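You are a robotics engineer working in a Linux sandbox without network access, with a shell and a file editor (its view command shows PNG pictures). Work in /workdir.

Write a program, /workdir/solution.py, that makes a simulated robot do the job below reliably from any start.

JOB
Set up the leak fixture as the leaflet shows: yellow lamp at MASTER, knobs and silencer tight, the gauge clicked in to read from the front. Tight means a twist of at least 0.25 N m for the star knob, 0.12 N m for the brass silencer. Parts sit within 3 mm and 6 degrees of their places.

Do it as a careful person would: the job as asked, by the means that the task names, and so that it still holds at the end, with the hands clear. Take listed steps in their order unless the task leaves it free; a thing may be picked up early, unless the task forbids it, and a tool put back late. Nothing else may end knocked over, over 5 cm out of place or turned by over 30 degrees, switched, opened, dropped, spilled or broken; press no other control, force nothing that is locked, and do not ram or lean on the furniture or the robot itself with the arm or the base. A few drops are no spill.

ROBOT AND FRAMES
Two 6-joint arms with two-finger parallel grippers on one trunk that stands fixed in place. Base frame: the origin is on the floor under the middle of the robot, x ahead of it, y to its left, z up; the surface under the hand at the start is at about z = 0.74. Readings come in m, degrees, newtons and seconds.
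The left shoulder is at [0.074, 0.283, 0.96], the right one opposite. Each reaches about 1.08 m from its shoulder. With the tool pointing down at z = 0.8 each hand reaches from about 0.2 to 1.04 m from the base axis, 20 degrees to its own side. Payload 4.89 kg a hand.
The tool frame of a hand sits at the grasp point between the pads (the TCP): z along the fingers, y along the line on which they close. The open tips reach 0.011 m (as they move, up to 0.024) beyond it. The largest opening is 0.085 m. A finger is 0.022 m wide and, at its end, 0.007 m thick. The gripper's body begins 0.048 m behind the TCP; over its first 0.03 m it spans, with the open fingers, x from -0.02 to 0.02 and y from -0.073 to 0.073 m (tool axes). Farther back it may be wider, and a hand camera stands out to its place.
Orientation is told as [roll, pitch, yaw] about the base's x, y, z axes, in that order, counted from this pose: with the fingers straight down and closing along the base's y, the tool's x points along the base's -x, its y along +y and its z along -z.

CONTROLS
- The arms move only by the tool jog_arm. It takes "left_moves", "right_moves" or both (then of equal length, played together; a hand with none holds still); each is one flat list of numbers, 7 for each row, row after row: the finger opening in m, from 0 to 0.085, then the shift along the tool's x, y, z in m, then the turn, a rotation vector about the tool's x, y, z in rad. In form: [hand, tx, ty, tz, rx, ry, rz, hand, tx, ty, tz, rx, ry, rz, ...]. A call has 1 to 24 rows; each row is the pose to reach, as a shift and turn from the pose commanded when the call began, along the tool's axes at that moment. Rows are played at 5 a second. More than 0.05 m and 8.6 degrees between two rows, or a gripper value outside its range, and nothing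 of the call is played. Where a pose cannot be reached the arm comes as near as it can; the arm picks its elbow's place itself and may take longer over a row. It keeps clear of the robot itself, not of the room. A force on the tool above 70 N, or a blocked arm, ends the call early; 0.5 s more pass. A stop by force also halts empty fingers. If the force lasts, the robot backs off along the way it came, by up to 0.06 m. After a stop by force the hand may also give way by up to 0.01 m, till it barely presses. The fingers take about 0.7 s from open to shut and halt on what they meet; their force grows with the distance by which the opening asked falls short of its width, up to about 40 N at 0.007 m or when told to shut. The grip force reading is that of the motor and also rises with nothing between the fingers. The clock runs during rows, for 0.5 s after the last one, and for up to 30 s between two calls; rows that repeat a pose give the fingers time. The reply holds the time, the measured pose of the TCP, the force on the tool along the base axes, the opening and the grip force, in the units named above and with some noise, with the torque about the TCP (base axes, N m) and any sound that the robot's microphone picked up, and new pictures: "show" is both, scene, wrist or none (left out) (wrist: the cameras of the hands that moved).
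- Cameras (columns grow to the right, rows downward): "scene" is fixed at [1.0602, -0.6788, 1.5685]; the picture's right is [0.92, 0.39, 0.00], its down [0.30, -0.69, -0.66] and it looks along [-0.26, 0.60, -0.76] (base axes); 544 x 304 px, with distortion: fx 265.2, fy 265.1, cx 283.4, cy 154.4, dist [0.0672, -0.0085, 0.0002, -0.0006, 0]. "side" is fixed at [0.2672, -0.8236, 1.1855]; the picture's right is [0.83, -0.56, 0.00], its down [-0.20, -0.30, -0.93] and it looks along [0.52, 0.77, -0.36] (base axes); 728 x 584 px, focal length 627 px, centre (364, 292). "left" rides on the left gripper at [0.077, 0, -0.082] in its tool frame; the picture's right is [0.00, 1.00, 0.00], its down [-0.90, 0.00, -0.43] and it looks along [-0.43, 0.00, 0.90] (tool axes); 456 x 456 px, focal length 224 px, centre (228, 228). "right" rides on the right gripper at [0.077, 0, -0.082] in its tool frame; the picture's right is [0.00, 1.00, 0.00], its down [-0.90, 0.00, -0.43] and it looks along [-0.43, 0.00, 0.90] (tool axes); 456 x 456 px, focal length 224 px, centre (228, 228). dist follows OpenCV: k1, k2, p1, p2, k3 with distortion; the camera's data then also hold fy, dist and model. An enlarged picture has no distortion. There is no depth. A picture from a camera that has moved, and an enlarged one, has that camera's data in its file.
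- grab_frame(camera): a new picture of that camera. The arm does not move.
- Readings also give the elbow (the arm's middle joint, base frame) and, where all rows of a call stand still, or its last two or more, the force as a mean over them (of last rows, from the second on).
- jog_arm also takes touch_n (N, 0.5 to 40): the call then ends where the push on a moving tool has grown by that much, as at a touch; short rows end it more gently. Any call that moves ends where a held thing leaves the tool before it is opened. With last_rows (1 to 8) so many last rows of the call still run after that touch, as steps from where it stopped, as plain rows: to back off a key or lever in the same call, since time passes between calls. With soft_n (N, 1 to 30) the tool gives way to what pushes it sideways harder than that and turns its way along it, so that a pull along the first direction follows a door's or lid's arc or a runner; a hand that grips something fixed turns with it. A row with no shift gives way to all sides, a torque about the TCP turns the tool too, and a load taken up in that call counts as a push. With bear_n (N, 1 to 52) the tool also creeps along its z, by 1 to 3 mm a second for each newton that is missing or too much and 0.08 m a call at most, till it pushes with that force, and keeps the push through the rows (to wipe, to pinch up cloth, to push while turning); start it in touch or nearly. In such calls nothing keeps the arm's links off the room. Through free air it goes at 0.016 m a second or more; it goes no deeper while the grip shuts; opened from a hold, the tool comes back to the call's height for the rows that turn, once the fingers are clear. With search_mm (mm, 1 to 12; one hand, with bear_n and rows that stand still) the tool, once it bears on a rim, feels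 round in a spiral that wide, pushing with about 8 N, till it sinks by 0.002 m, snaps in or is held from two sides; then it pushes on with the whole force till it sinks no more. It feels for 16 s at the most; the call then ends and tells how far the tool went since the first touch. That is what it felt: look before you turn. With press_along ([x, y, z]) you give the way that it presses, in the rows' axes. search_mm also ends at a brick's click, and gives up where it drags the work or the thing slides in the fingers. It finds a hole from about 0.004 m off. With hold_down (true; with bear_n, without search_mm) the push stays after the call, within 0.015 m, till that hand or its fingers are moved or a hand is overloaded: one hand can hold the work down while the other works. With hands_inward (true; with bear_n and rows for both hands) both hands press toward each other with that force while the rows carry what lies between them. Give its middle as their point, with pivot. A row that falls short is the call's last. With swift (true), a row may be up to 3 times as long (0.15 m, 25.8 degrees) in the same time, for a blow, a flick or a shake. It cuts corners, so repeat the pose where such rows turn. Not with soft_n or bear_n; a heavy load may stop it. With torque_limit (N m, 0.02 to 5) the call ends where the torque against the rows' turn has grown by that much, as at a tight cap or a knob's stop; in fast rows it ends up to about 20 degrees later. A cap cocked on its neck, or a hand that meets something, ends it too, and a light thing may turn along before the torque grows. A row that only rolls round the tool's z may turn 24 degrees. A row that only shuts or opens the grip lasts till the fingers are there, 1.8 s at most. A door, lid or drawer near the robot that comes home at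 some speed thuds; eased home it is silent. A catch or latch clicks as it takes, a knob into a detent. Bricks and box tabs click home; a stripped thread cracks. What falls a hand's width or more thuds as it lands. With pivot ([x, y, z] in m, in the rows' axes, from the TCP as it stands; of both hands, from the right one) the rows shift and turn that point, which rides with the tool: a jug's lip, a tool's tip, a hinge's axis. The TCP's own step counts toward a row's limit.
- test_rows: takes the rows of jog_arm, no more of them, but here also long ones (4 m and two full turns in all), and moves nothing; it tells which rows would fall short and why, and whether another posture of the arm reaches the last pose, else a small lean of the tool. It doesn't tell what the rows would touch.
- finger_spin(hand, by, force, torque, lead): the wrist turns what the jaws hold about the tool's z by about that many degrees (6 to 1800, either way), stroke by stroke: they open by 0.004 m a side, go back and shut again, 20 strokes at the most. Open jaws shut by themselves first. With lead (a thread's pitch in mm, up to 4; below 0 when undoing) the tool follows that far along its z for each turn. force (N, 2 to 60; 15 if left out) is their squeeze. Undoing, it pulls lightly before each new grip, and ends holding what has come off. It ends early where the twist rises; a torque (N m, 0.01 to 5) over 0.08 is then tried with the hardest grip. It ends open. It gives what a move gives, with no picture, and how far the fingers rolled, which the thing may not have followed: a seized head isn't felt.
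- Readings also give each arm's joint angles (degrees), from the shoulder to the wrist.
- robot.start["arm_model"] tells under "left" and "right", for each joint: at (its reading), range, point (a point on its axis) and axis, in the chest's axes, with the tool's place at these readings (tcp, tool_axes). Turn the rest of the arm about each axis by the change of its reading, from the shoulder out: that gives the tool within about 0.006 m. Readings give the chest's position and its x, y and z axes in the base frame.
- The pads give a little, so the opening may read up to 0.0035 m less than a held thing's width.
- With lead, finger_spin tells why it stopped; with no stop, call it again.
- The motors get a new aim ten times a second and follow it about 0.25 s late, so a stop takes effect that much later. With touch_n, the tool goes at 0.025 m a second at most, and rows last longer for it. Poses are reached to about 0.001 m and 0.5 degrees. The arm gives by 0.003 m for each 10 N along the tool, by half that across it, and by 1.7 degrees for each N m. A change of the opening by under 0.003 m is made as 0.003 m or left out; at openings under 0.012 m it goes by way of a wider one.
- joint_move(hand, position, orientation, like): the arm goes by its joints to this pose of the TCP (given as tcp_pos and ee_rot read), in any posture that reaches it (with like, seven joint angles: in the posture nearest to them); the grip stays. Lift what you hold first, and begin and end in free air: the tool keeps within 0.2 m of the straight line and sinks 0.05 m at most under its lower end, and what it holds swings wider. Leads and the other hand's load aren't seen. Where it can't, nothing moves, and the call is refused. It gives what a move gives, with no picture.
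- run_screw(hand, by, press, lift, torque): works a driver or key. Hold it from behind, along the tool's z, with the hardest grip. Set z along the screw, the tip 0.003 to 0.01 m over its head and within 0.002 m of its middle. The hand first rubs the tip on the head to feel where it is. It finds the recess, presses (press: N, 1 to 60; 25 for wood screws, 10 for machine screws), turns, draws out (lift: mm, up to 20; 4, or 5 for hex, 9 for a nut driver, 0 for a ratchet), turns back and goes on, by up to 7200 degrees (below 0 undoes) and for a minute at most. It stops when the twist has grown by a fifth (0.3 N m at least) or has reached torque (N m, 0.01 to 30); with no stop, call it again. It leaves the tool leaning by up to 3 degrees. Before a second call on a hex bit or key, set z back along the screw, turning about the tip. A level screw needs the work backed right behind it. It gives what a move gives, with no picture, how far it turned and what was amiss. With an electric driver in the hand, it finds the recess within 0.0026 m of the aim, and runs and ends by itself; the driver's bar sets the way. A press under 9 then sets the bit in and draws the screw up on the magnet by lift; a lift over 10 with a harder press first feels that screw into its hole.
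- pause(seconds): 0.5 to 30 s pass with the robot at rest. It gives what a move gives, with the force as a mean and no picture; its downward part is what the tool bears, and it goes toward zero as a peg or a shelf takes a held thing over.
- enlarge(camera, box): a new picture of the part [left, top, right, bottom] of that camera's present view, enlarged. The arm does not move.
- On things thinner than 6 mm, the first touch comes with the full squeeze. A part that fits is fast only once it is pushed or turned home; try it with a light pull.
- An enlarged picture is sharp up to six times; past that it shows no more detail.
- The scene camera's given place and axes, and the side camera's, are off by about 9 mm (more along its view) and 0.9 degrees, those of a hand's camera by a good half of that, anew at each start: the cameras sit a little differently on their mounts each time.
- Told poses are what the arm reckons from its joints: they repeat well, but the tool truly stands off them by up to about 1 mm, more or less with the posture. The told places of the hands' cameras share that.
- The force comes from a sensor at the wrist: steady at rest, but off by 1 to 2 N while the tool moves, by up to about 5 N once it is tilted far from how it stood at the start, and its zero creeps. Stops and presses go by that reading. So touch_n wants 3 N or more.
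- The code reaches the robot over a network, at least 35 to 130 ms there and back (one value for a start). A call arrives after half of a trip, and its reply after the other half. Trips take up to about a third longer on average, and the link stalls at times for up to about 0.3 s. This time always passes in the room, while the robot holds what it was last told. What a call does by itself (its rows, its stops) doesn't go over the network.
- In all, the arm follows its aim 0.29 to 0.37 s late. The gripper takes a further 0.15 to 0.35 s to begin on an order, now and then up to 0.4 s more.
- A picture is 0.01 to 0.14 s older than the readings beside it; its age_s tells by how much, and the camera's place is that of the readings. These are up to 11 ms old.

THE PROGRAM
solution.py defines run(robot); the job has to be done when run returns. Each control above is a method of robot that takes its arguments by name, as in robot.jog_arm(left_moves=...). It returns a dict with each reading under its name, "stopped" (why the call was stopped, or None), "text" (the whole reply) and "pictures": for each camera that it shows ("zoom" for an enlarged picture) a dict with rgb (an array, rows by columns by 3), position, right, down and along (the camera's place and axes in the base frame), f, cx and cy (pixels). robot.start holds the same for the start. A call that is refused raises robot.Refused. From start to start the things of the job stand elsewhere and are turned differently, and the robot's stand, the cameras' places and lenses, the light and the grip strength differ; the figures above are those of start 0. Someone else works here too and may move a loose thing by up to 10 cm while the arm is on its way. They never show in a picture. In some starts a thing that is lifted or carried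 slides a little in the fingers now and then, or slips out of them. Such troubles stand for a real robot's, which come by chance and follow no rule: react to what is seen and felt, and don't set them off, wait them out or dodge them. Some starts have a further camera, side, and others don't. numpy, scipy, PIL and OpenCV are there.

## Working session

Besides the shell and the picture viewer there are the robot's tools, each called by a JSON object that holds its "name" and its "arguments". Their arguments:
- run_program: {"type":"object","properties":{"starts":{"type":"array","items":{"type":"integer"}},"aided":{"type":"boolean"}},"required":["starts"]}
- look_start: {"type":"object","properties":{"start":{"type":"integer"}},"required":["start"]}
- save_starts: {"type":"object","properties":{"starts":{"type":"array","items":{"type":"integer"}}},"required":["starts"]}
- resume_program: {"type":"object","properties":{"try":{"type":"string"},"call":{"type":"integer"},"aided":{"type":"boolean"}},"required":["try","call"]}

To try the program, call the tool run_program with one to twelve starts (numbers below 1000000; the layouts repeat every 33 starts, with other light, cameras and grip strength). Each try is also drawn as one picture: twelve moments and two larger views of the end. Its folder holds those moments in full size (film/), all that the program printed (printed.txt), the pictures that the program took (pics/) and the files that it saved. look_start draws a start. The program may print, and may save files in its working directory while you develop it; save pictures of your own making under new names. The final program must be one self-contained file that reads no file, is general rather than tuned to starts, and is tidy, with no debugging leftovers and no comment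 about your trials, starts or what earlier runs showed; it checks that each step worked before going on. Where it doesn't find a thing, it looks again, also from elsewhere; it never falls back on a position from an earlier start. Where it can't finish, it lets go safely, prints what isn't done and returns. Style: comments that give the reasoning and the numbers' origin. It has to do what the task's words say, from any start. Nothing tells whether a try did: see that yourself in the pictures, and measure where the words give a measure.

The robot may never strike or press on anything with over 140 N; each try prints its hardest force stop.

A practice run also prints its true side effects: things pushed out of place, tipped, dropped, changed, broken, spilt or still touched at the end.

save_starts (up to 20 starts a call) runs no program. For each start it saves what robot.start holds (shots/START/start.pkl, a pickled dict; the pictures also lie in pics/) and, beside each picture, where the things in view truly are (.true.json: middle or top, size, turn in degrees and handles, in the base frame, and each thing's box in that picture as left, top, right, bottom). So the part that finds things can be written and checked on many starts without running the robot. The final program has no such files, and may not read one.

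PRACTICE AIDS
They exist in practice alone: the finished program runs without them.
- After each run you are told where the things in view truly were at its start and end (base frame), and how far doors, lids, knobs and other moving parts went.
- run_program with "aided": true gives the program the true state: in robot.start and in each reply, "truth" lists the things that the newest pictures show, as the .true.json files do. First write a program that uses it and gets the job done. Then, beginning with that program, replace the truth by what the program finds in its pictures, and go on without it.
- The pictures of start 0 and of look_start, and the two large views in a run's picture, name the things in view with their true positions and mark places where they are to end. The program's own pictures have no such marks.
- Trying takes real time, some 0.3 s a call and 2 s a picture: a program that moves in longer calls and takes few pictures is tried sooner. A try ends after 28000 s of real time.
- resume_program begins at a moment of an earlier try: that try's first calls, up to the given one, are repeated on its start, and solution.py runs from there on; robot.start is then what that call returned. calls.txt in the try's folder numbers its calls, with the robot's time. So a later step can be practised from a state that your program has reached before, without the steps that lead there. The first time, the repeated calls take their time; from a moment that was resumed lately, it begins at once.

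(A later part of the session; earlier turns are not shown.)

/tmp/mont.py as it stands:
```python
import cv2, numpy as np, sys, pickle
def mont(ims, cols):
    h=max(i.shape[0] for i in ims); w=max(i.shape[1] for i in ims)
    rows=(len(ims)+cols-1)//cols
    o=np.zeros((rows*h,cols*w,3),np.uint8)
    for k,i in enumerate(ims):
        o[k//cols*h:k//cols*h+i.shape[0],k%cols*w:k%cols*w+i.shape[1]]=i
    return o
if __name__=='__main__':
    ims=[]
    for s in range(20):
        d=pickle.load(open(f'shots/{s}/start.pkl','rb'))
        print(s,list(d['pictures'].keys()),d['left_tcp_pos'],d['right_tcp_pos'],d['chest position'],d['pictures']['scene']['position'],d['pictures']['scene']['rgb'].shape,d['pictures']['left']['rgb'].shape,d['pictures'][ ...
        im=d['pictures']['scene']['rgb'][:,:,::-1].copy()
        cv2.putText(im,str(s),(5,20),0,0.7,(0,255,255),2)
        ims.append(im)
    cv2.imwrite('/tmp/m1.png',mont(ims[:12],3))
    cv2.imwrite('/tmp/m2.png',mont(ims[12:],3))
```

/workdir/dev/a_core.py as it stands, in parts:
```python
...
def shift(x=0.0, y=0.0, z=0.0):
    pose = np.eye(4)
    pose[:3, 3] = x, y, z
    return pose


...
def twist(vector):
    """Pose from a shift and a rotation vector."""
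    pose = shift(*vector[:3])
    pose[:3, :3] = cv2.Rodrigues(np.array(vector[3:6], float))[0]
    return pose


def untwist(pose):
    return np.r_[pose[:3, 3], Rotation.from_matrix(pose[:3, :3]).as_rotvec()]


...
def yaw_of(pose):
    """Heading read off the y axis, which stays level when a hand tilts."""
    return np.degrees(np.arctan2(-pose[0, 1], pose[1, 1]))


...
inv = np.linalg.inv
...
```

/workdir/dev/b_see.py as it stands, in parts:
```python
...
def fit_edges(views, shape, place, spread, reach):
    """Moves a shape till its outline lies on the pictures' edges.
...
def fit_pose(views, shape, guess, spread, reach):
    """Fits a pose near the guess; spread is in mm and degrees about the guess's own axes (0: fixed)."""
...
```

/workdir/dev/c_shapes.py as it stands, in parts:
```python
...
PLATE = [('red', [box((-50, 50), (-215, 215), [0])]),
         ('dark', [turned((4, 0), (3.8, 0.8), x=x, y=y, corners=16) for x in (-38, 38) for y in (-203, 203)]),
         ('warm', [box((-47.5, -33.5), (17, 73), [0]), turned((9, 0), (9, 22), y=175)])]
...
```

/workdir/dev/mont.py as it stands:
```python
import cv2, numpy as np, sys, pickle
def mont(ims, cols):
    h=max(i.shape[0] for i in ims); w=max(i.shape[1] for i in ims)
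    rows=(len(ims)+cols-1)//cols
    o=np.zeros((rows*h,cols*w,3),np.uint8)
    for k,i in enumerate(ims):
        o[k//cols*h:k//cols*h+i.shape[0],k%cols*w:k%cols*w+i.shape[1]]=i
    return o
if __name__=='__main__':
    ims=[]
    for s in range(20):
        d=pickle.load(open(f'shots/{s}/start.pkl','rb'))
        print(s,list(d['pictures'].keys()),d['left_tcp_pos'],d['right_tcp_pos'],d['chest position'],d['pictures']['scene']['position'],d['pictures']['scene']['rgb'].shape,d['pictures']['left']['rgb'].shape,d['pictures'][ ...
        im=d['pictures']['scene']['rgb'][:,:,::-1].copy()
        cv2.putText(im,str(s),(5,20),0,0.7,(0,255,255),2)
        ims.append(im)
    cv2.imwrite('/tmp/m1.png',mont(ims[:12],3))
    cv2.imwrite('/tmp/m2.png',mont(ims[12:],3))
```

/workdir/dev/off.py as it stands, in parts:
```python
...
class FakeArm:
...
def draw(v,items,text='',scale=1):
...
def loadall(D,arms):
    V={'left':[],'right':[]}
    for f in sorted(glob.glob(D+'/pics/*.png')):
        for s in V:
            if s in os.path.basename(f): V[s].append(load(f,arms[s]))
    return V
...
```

```bash
cd /workdir; cut -c1-200 runs/014_start3/printed.txt | head -150; head -50 runs/014_start1/printed.txt | cut -c1-200
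```

```text
[29.2] plate left [0.9398 0.001  0.762 ] -0.04 [ 6.25 -1.71  9.27  3.81  3.68  6.81] 1.13 0.66
[57.8] plate right [ 0.9402 -0.0001  0.762 ] 0.01 [-0.78 -3.3  -1.71  2.84  2.03 10.23] 1.33 0.80
[62.1] found bar [0.624 0.012 0.74 ] 1.03
[62.1] found bell [0.654 0.338 0.74 ] 1.04
[62.1] found bell [0.794 0.308 0.74 ] 1.03
[62.1] found ring [ 0.684 -0.192  0.752] 1.09
[62.1] found ring [ 0.636 -0.268  0.752] 1.08
[62.1] found knob [ 0.792 -0.39   0.74 ] 1.02
[62.1] found knob [ 0.924 -0.378  0.74 ] 1.02
[62.1] found yellow lamp [ 0.794 -0.074  0.74 ] 1.07
[62.1] found holder [0.966 0.308 0.74 ] 1.11
[62.1] found black lamp [0.812 0.064 0.74 ] 1.15
[62.1] found nest [0.636 0.198 0.74 ] 1.03
[62.1] found nest [0.808 0.188 0.74 ] 1.02
[62.1] found gauge [0.992 0.432 0.746] 1.05
[62.1] found silencer [0.95  0.276 0.754] 1.10
[62.1] ===== nest 45
[75.2] inspect nest [0.636 0.198 0.74 ] [0.6373 0.1974 0.74  ] -0.00 0.00 0.91
[75.2] leg 8.94 left -6.00 20.00 False
[78.7] hover nest [-0.   0.2  0. ] -0.00 0.65
[86.3] holds 57.60 58.00 42.40
[87.5] holds 57.60 58.00 42.20
[91.9] holds 57.60 58.00 43.30
[91.9] in hand nest [-0.27  0.17] 0.44 0.56
   [96.8] left p=[939.   46.8 785.1] w=57.6 gf=42.7 F=[ 0.9 -0.8  1.3] M=[0.18 0.05 0.04] stop=stopped in row 8 (left hand): the force on the tool changed by as much as was asked; the commanded pose n
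[96.8] above its depth -0.70
[96.8] above its depth -0.70
[102.8] check nest [-0.25 -0.38 -2.11] [-0.28  1.48  0.  ] 0.77 
[102.8] ===== nest -45
[116.7] inspect nest [0.808 0.188 0.74 ] [0.8107 0.187  0.74  ] -0.00 0.00 0.89
[116.7] leg 8.94 right 30.00 20.00 False
[120.3] hover nest [ 0.21 -0.14  0.  ] 0.00 0.66
[128.3] holds 56.80 58.00 43.70
[129.6] holds 56.80 58.00 43.50
[133.2] holds 56.80 58.00 44.00
[133.2] in hand nest [-0.85  1.72] 0.25 0.78
   [138.2] right p=[939.9 -46.1 785.8] w=56.8 gf=43.2 F=[ 0.2 -0.1  2.4] M=[-0.08  0.05  0.01] stop=stopped in row 8 (right hand): the force on the tool changed by as much as was asked; the commanded 
[138.2] above its depth -0.00
[138.2] above its depth -0.00
[144.2] check nest [ 0.74 -0.07 -1.97] [-0.3   1.12  0.  ] 0.73 
[144.2] ===== ring -45
[148.6] inspect ring [ 0.636 -0.268  0.752] [ 0.6359 -0.2669  0.752 ] -0.00 0.00 0.54
[148.6] leg 11.12 right 18.00 8.00 False
[152.5] hover ring [-0.14  0.02  0.  ] 0.00 0.55
[159.1] holds 6.40 5.00 42.80
[160.3] holds 4.80 5.00 40.90
[164.7] holds 4.80 5.00 41.00
[164.7] in hand ring [2.18 5.03] 11.48 0.28
   [168.4] right p=[917.8 -29.8 815.7] w=4.4 gf=40.8 F=[-0.3 -0.1  2.4] M=[-0.08 -0.02  0.02] stop=stopped in row 3 (right hand): the force on the tool changed by as much as was asked; the commanded p
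[168.4] above its depth 4.05
[168.4] above its depth 4.05
ring: it does not go into its place
[170.5] holds 4.40 5.00 40.70
[174.4] holds 4.40 5.00 40.50
[174.4] in hand ring [ 3.02 -0.43] 11.14 0.26
   [178.7] right p=[683.6 133.1 770.7] w=4.4 gf=41.0 F=[-0.9  0.9  1. ] M=[-0.16 -0.11  0.  ] stop=stopped in row 5 (right hand): the force on the tool changed by as much as was asked; the commanded p
[189.0] inspect ring [ 0.684 -0.192  0.752] [ 0.6842 -0.1915  0.752 ] -0.00 0.00 0.57
[189.0] leg 11.05 right 12.00 8.00 False
[193.2] hover ring [0.19 0.33 0.  ] -0.00 0.52
[199.8] holds 5.60 5.00 42.10
[201.1] holds 5.60 5.00 41.70
[204.6] holds 5.60 5.00 41.60
[204.6] in hand ring [-2.78  1.8 ] 3.17 0.34
   [209.2] right p=[918.5 -29.9 810.3] w=5.6 gf=41.6 F=[0.2 0.5 1.9] M=[-0.12  0.01  0.03] stop=stopped in row 6 (right hand): the force on the tool changed by as much as was asked; the commanded pose
[209.2] above its depth -1.35
[209.2] above its depth -1.35
[214.6] check ring [ 0.43  0.36 -2.29] [ 1.14 -0.63 -0.  ] 0.60 
[214.6] ===== ring 45
[226.5] inspect ring [0.6978 0.1101 0.7446] [0.6877 0.1068 0.74  ] -0.00 0.00 0.56
[226.5] leg 11.00 left -18.00 8.00 False
[230.5] hover ring [ 0.36 -0.23  0.  ] 0.00 0.46
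[237.1] holds 4.40 5.00 39.90
[238.4] holds 4.40 5.00 40.70
[241.9] holds 4.40 5.00 40.10
[241.9] in hand ring [0.95 3.21] 1.33 0.35
   [246.4] left p=[918.   30.  810.5] w=4.4 gf=39.7 F=[ 0.5 -0.8  0.6] M=[0.08 0.06 0.02] stop=stopped in row 6 (left hand): the force on the tool changed by as much as was asked; the commanded pose n
[246.4] above its depth -1.15
[246.4] above its depth -1.15
[251.4] check ring [-0.34 -0.03  4.49] [ -4.01 -12.36  -0.  ] 0.81 
[251.4] ===== yellow lamp 45
[255.0] inspect yellow lamp [ 0.794 -0.074  0.74 ] [ 0.7936 -0.0736  0.74  ] -0.00 0.00 0.91
[255.0] leg 8.86 left -24.00 20.00 False
[258.8] hover yellow lamp [0.13 0.   0.  ] -0.00 0.63
[265.5] holds 36.90 37.00 43.90
[266.8] holds 36.90 37.00 43.50
[270.1] holds 36.90 37.00 43.80
[270.1] in hand yellow lamp [-0.41  2.9 ] -0.25 0.56
[273.7] holds 36.90 37.00 43.60
[273.7] in hand yellow lamp [-0.88  0.01] 0.37 0.51
   [278.1] left p=[936.4  45.6 813. ] w=36.9 gf=43.4 F=[ 1.5 -1.2  1.4] M=[0.12 0.08 0.08] stop=stopped in row 12 (left hand): the force on the tool changed by as much as was asked; the commanded pose
[278.1] above its depth -1.78
[278.1] above its depth -1.78
[283.5] check yellow lamp [ 6.    1.07 -2.47] [ 1.01 -9.98 -0.03] 0.25 
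[283.5] ===== black lamp -45
[296.5] inspect black lamp [0.812 0.064 0.74 ] [0.8132 0.0628 0.74  ] -0.00 0.00 0.80
[296.5] leg 8.86 right 24.00 20.00 False
[300.2] hover black lamp [ 0.25 -0.03  0.  ] -0.00 0.46
[307.8] holds 36.40 37.00 43.80
[309.0] holds 36.40 37.00 43.80
[312.1] holds 36.40 37.00 44.10
[312.1] in hand black lamp [-1.07  1.88] -0.31 0.60
[314.4] holds 36.40 37.00 43.80
[314.4] in hand black lamp [-0.41  0.16] 0.00 0.59
   [319.0] right p=[937.9 -47.6 821.5] w=36.4 gf=43.9 F=[0.3 0.3 1.2] M=[-0.04  0.03  0.  ] stop=stopped in row 7 (right hand): the force on the tool changed by as much as was asked; the commanded pos
[319.0] above its depth 7.91
[321.5] above its depth 1.21
[321.5] above its depth 1.21
[326.8] check black lamp [-1.17 -0.8  -0.21] [-0.57  0.59  0.  ] 0.58 
[326.8] ===== bell 45
[336.7] inspect bell [0.654 0.338 0.74 ] [0.654  0.3361 0.74  ] -0.00 0.00 0.71
[336.7] leg 9.53 left 6.00 20.00 False
[340.2] hover bell [-0.29  0.32  0.  ] 0.00 0.41
bell: it is not where it was seen
[345.9] inspect bell [0.654  0.3361 0.74  ] [0.6537 0.3361 0.74  ] -0.00 0.00 0.66
[345.9] leg 9.53 left 6.00 20.00 False
[349.7] hover bell [0.28 0.33 0.  ] 0.00 0.46
[357.6] holds 57.60 58.00 43.40
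[359.1] holds 57.60 58.00 43.40
[363.9] holds 57.60 58.00 43.80
[363.9] in hand bell [0.14 1.84] -0.34 0.97
   [370.4] left p=[939.5  46.9 810. ] w=57.6 gf=43.6 F=[ 1.4 -1.4  1.2] M=[0.2  0.11 0.04] stop=stopped in row 16 (left hand): the force on the tool changed by as much as was asked; the commanded pose
[370.4] above its depth 1.20
[370.4] above its depth 1.20
[375.6] check bell [ 0.6323 -0.2006 -1.1736] [ 0.02 -0.21  0.  ] 0.95 
[375.6] ===== bell -45
[379.5] inspect bell [0.794 0.308 0.74 ] [0.7929 0.307  0.74  ] -0.00 0.00 0.71
[379.5] leg 10.72 left -0.00 30.00 False
[383.3] hover bell [0.08 0.38 0.  ] 0.00 0.40
bell: it is not where it was seen
[389.2] inspect bell [0.7929 0.307  0.74  ] [0.7929 0.3068 0.74  ] -0.00 0.00 0.70
[389.2] leg 10.72 left -0.00 30.00 False
[393.2] hover bell [0.34 0.12 0.  ] -0.00 0.68
[401.3] holds 57.60 58.00 43.50
[402.9] holds 57.60 58.00 42.40
[407.2] holds 57.60 58.00 43.00
[407.2] in hand bell [-0.17  1.93] 0.32 0.73
   [413.7] left p=[935.5 -42.9 809.9] w=57.6 gf=43.1 F=[ 1.9 -0.9  1.5] M=[0.14 0.1  0.11] stop=stopped in row 16 (left hand): the force on the tool changed by as much as was asked; the commanded pose
[413.7] above its depth 0.77
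[413.7] above its depth 0.77
[418.9] check bell [ 0.5765 -0.0379 -1.119 ] [-0.04 -0.26 -0.  ] 0.96 
[418.9] ===== bar 0
[432.6] inspect bar [0.624 0.012 0.74 ] [0.6236 0.0111 0.74  ] 158.66 0.00 0.73
[432.6] leg 14.06 right -21.34 45.00 False
[437.8] hover bar [ 0.19 -0.39  0.  ] 0.40 0.48
[444.4] holds 28.10 28.00 43.50
[445.9] holds 28.10 28.00 43.40
[450.3] holds 28.10 28.00 43.50
[450.3] in hand bar [ 2.2  12.64] -0.81 0.53
[452.5] holds 28.10 28.00 43.80
[452.5] in hand bar [-1.45 -2.09] 0.62 0.49
[29.6] plate left [ 0.8879 -0.1016  0.762 ] -0.19 [ 3.13 -4.32  1.47 -4.   -7.21 12.55] 1.27 0.66
[58.5] plate right [ 0.8899 -0.1002  0.762 ] -0.07 [-4.36 -0.87 -2.46  0.9  -2.6   6.64] 1.34 0.78
[62.3] found bar [ 0.66  -0.244  0.74 ] 1.02
[62.3] found bell [ 0.682 -0.084  0.74 ] 1.04
[62.3] found bell [0.77 0.06 0.74] 1.04
[62.3] found ring [ 0.652 -0.46   0.752] 1.10
[62.3] found ring [ 0.62  -0.376  0.752] 1.10
[62.3] found knob [ 0.828 -0.45   0.74 ] 1.02
[62.3] found knob [ 0.926 -0.366  0.74 ] 1.02
[62.3] found yellow lamp [ 0.768 -0.122  0.74 ] 1.10
[62.3] found holder [0.862 0.206 0.74 ] 1.07
[62.3] found black lamp [ 0.78  -0.028  0.74 ] 1.15
[62.3] found nest [0.71  0.322 0.74 ] 1.04
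[62.3] found nest [0.664 0.002 0.74 ] 1.02
[62.3] found gauge [0.868 0.236 0.746] 0.95
[62.3] found silencer [0.862 0.17  0.754] 1.10
[62.3] ===== nest 45
[74.9] inspect nest [0.71  0.322 0.74 ] [0.7113 0.3223 0.74  ] -0.00 0.00 0.87
[74.9] leg 8.91 left 6.00 20.00 False
[78.6] hover nest [-0.08  0.14  0.  ] 0.00 0.63
[86.7] holds 58.00 58.00 37.80
[88.0] holds 58.00 58.00 37.60
[93.2] holds 58.00 58.00 37.10
[93.2] in hand nest [ 1.56 -1.68] 3.14 0.49
[95.4] holds 58.00 58.00 37.80
[95.4] in hand nest [-0.43 -0.02] -0.09 0.50
   [99.7] left p=[889.  -57.1 791.2] w=58.0 gf=37.5 F=[ 1.6 -0.2  0.4] M=[ 0.02  0.12 -0.04] stop=stopped in row 5 (left hand): the force on the tool changed by as much as was asked; the commanded pos
[99.7] above its depth 6.33
[102.4] above its depth 6.33
   [107.3] left p=[888.6 -54.8 785.3] w=57.5 gf=37.9 F=[0.08 0.41 6.12] M=[ 0.02  0.12 -0.04] stop=stopped in row 4 (left hand): it sank and bears again, or is held from two sides; the commanded pose 
[108.4] above its depth 0.53
[114.0] check nest [ 0.51 -0.65 -2.3 ] [ 1.06  0.19 -0.  ] 0.77 
[114.0] ===== nest -45
[127.5] inspect nest [0.664 0.002 0.74 ] [0.6675 0.0042 0.74  ] -0.00 0.00 0.86
[127.5] leg 6.24 right 36.00 0.00 False
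[130.8] hover nest [ 0.48 -0.21  0.  ] -0.00 0.71
[138.8] holds 57.30 58.00 37.10
[140.2] holds 57.30 58.00 37.70
[143.7] holds 57.30 58.00 37.50
[143.7] in hand nest [-0.36  0.74] 2.63 0.62
   [148.2] right p=[ 889.6 -145.1  786.9] w=57.3 gf=37.3 F=[ 0.5 -0.1 -0.6] M=[-0.04  0.01  0.03] stop=stopped in row 6 (right hand): the force on the tool changed by as much as was asked; the command
[148.2] above its depth 3.70
[150.9] above its depth -0.30
[150.9] above its depth -0.30
[156.7] check nest [ 0.53  0.88 -1.62] [ 2.11 -1.74 -0.  ] 0.92 
[156.7] ===== ring -45
[161.3] inspect ring [ 0.652 -0.46   0.752] [ 0.652 -0.46   0.752] -0.00 0.00 0.59
[161.3] leg 6.09 right -30.00 0.00 False
[165.1] hover ring [0.09 0.12 0.  ] -0.00 0.43
ring: it is not where it was seen
```

```bash
cd /workdir/dev; cat > t11.py <<'E'
from off import *
np.set_printoptions(suppress=True,linewidth=200)
arms={s:FakeArm(s) for s in('left','right')}
V=loadall('../runs/014_start1',arms)
g=shift(.89,-.1,.762)
ims=[]
for s,a in arms.items():
    W=V[s][:9]
    def place(x):
        a.mount=x[3:]; return g@twist([*x[:2],0,0,0,x[2]])
    x,sh=fit_edges(W,PLATE,place,[.01,.01,.02]+[.005]*3+[.01]*3,.02)
    P=place(x); print(s,np.round(P[:3,3]*1000,2),round(yaw_of(P),2),np.round(x[3:]*1000,2),round(sh,2))
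    for v in W[2:]:
        Q,sh=fit_pose([v],PLATE,P,(3,3,3,0,0,1),.003); print('   ',v.id,np.round(untwist(inv(P)@Q)*1000,2),round(sh,2))
    if s=='left': ims=[draw(v,[(P,PLATE)],scale=2) for v in W[5:]]
cv2.imwrite('/tmp/a.png',mont(ims,2))
E
python3 t11.py
```

```text
left [ 887.91 -101.58  762.  ] -0.2 [ 3.12 -4.33  1.45 -4.04 -7.15 12.75] 0.65
    007_left [-2.74  1.53  2.2   0.    0.   -3.46] 0.66
    009_left [-3.01  2.54  6.48  0.    0.    0.18] 0.73
    012_left [-1.    7.99  6.54  0.    0.    4.53] 0.75
    015_left [-0.49  2.23  5.56  0.    0.   -1.65] 0.72
    017_left [-0.17 -0.1   0.67  0.    0.    1.38] 0.7
    020_left [-0.51 -1.42  1.58  0.    0.   -0.74] 0.81
    022_left [-0.08 -0.68  0.2   0.    0.   -0.15] 0.71
right [ 889.93 -100.2   762.  ] -0.07 [-4.36 -0.87 -2.46  0.9  -2.59  6.7 ] 0.78
    026_right [-3.08 -0.58  3.41  0.    0.   -1.32] 0.65
    028_right [-0.22 -0.08  0.49  0.    0.    1.  ] 0.73
    031_right [-1.6  -3.82  7.42  0.    0.    2.04] 0.9
    034_right [ 0.01 -0.93  3.26  0.    0.   -1.28] 0.87
    036_right [ 0.07 -0.07 -0.13  0.    0.   -0.59] 0.87
    039_right [-0.13  1.58  1.73  0.    0.   -0.42] 0.83
    041_right [ 0.26  0.57 -0.45  0.    0.   -0.31] 0.85
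```

View /tmp/a.png

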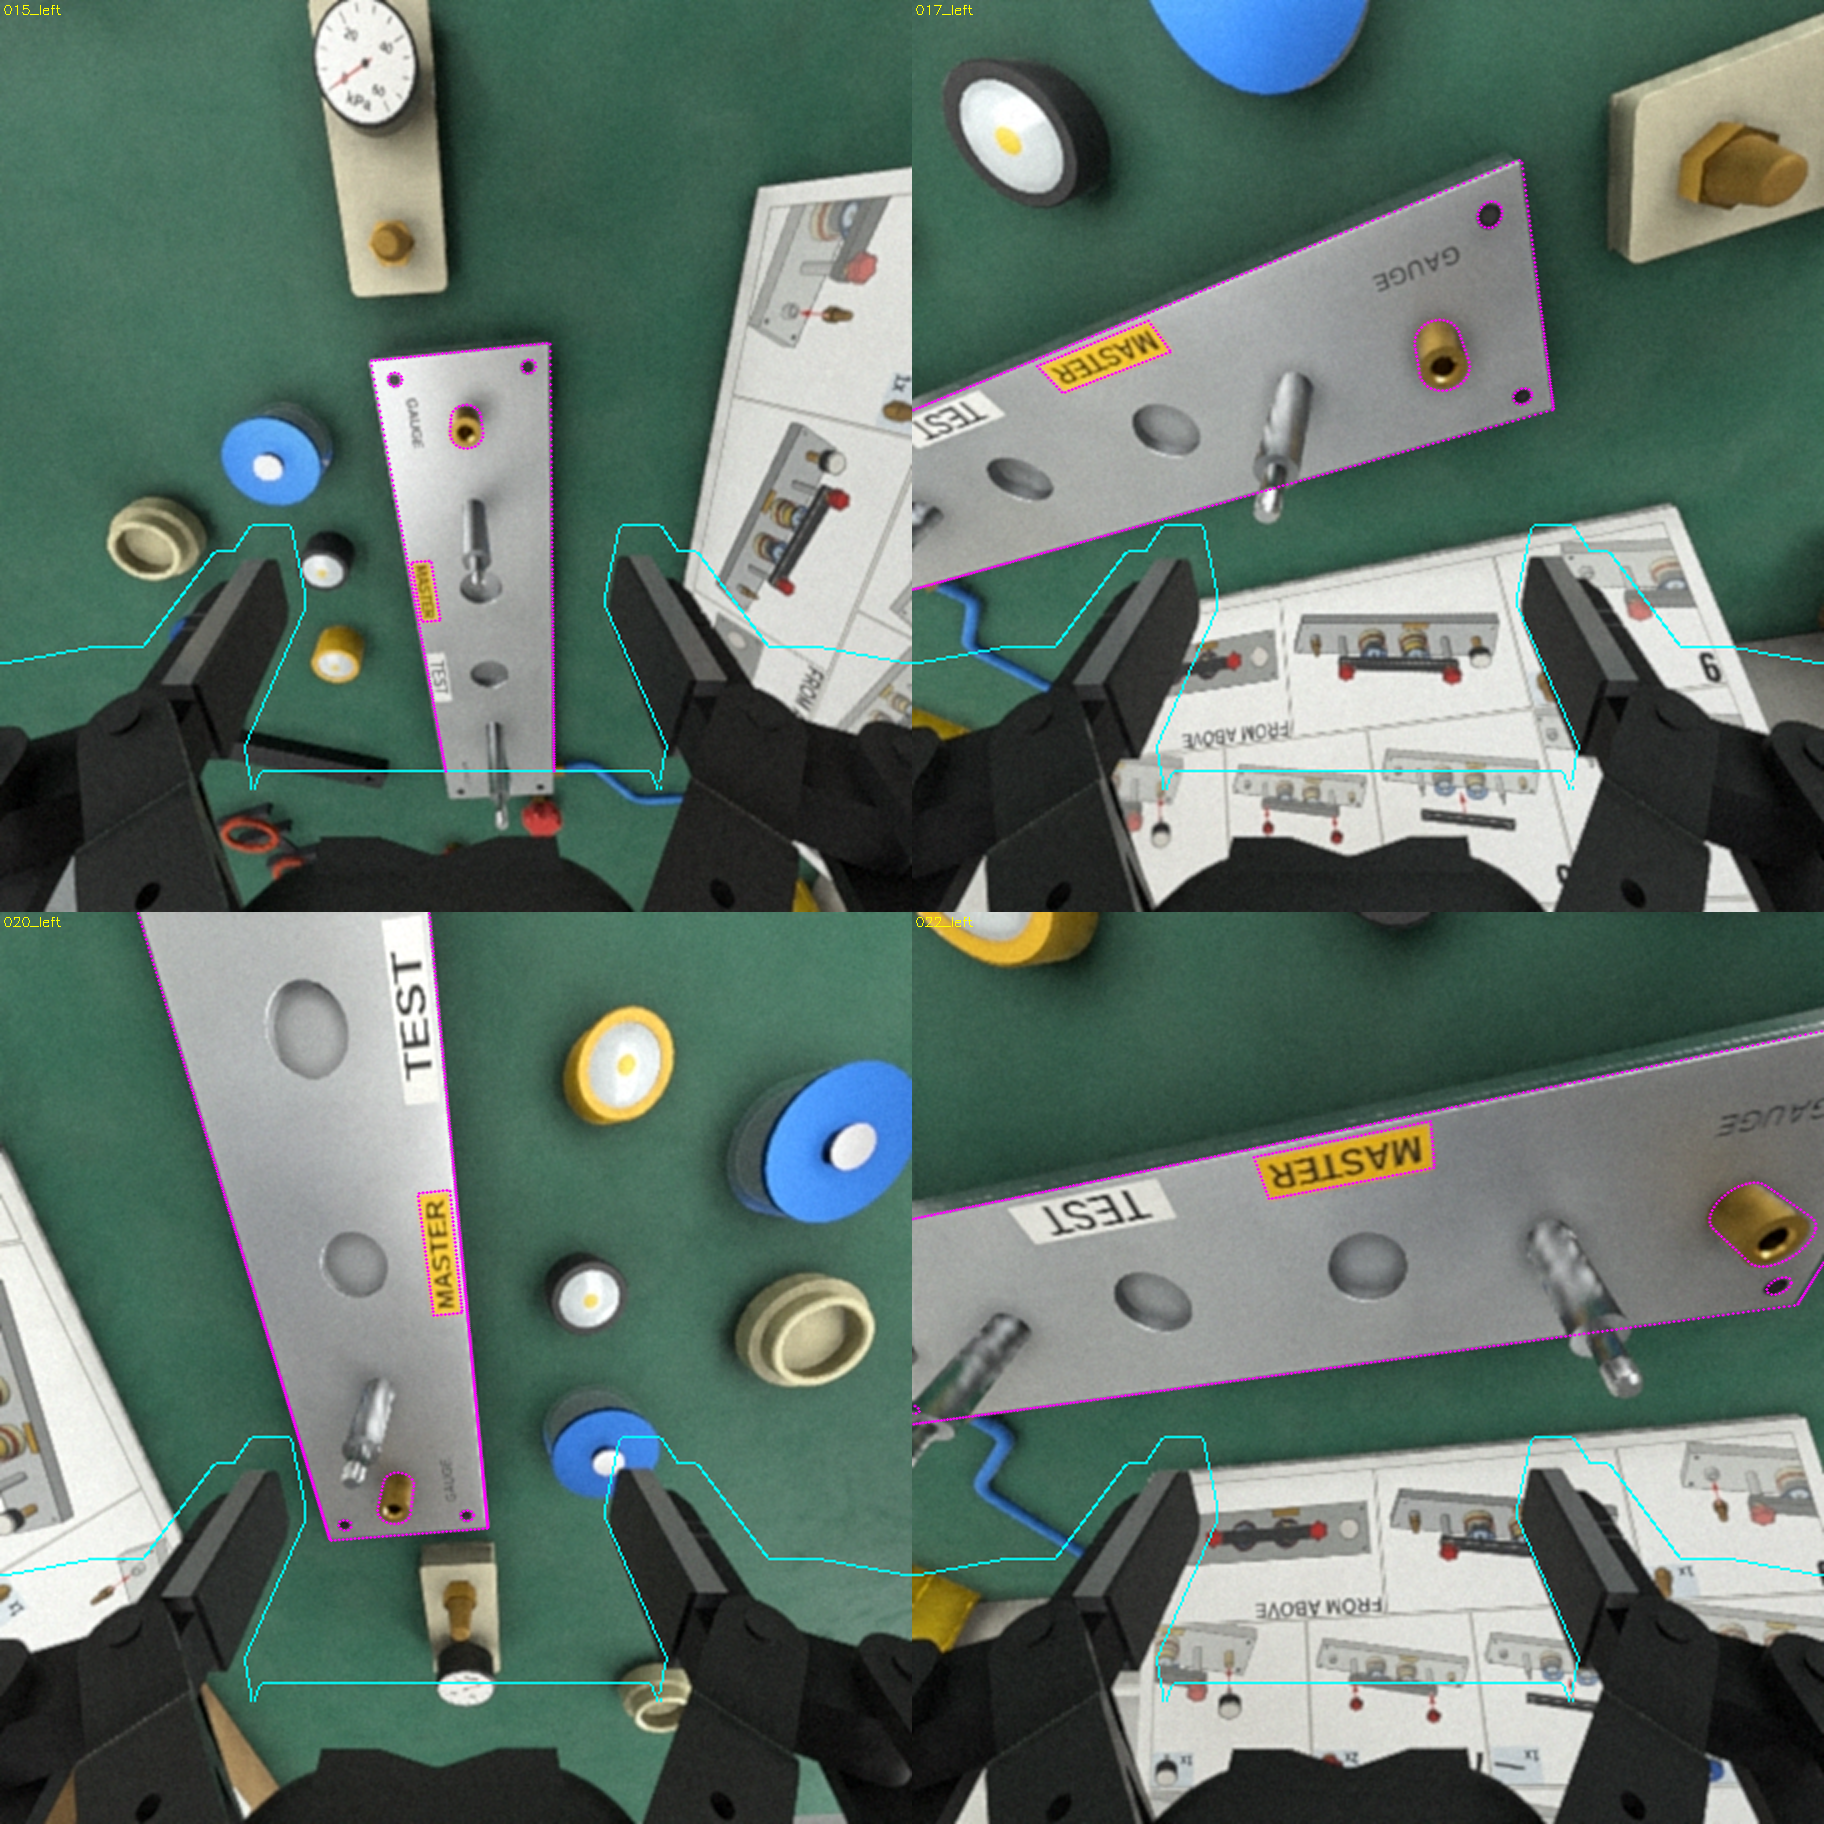

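```bash
cd /workdir/dev; cat > t12.py <<'E'
from off import *
ims=[]
for f in ('../runs/014_start1/pics/002_left.png','../runs/014_start3/pics/004_right.png'):
    im=cv2.imread(f)[240:456,30:426]
    im=np.uint8(255*(im/255.)**.55)
    ims.append(cv2.resize(im,None,fx=4,fy=4,interpolation=cv2.INTER_CUBIC))
cv2.imwrite('/tmp/a.png',mont(ims,1))
E
python3 t12.py
```

```text
[ WARN:0@0.297] global loadsave.cpp:275 findDecoder imread_('../runs/014_start3/pics/004_right.png'): can't open/read file: check file path/integrity
Traceback (most recent call last):
  File "/workdir/dev/t12.py", line 4, in <module>
    im=cv2.imread(f)[240:456,30:426]
       ~~~~~~~~~~~~~^^^^^^^^^^^^^^^^
TypeError: 'NoneType' object is not subscriptable
```

View /tmp/a.png

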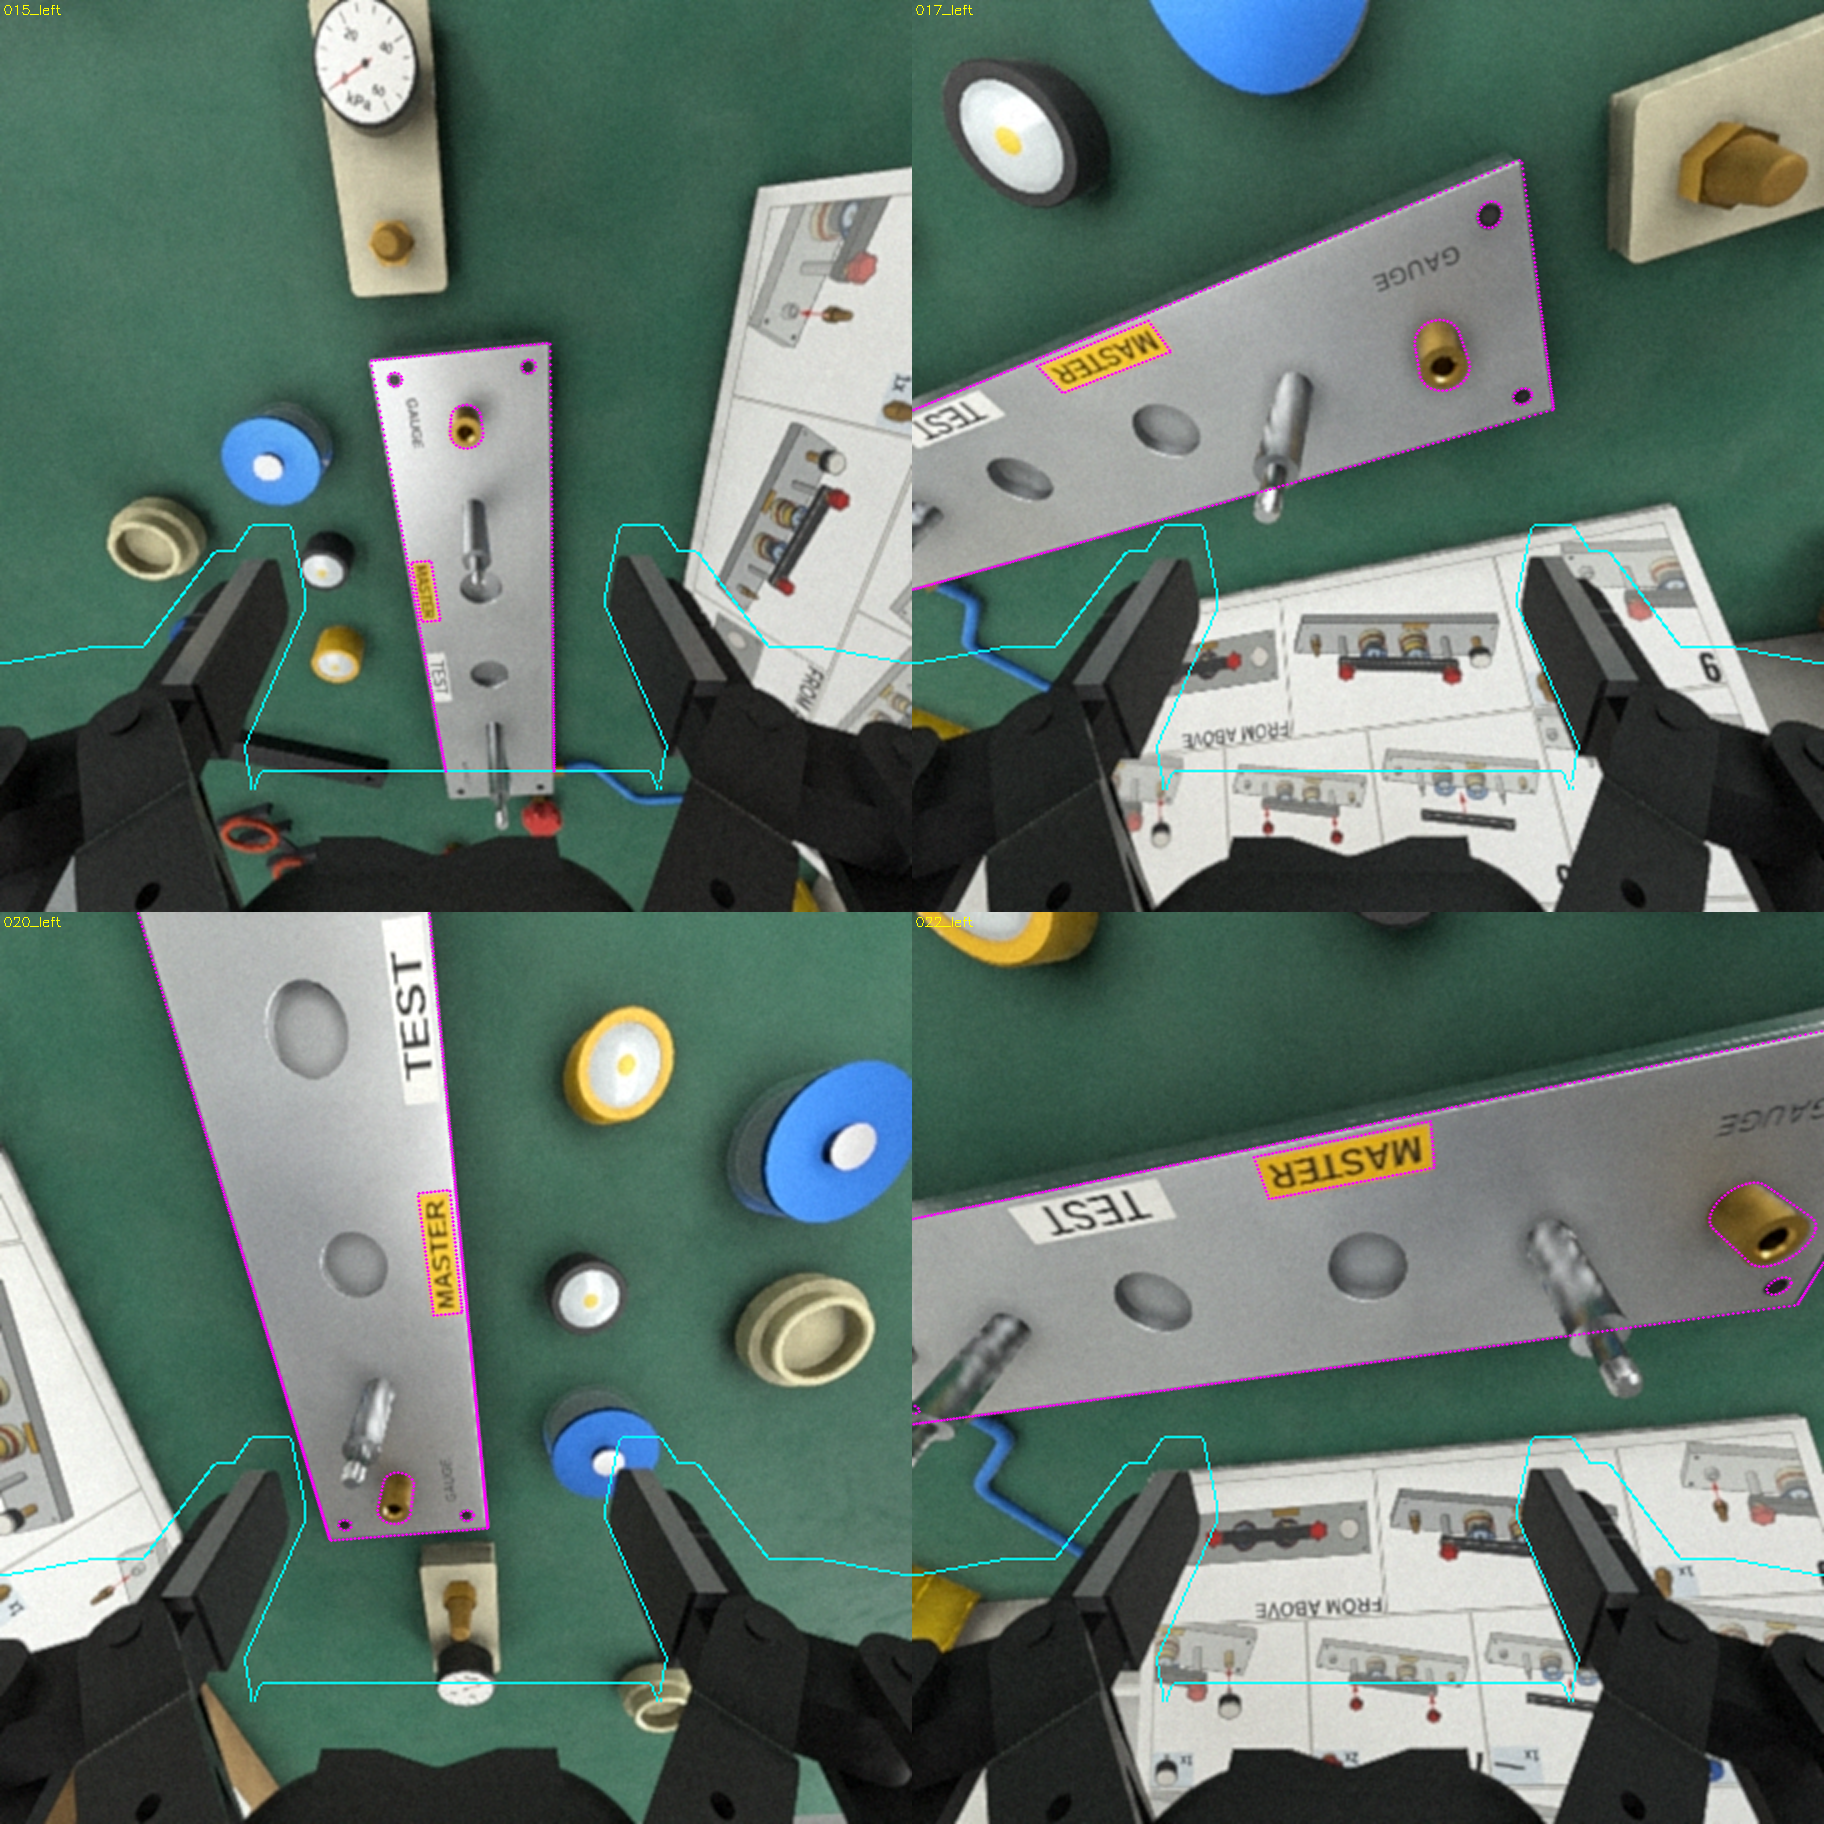

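```bash
cd /workdir/dev; f=$(ls ../runs/014_start3/pics/00[3-6]_right.png | head -1); sed -i "s#../runs/014_start3/pics/004_right.png#$f#" t12.py; sed -i 's/fx=4,fy=4/fx=3,fy=3/' t12.py; python3 t12.py
```

```text
(no output)
```

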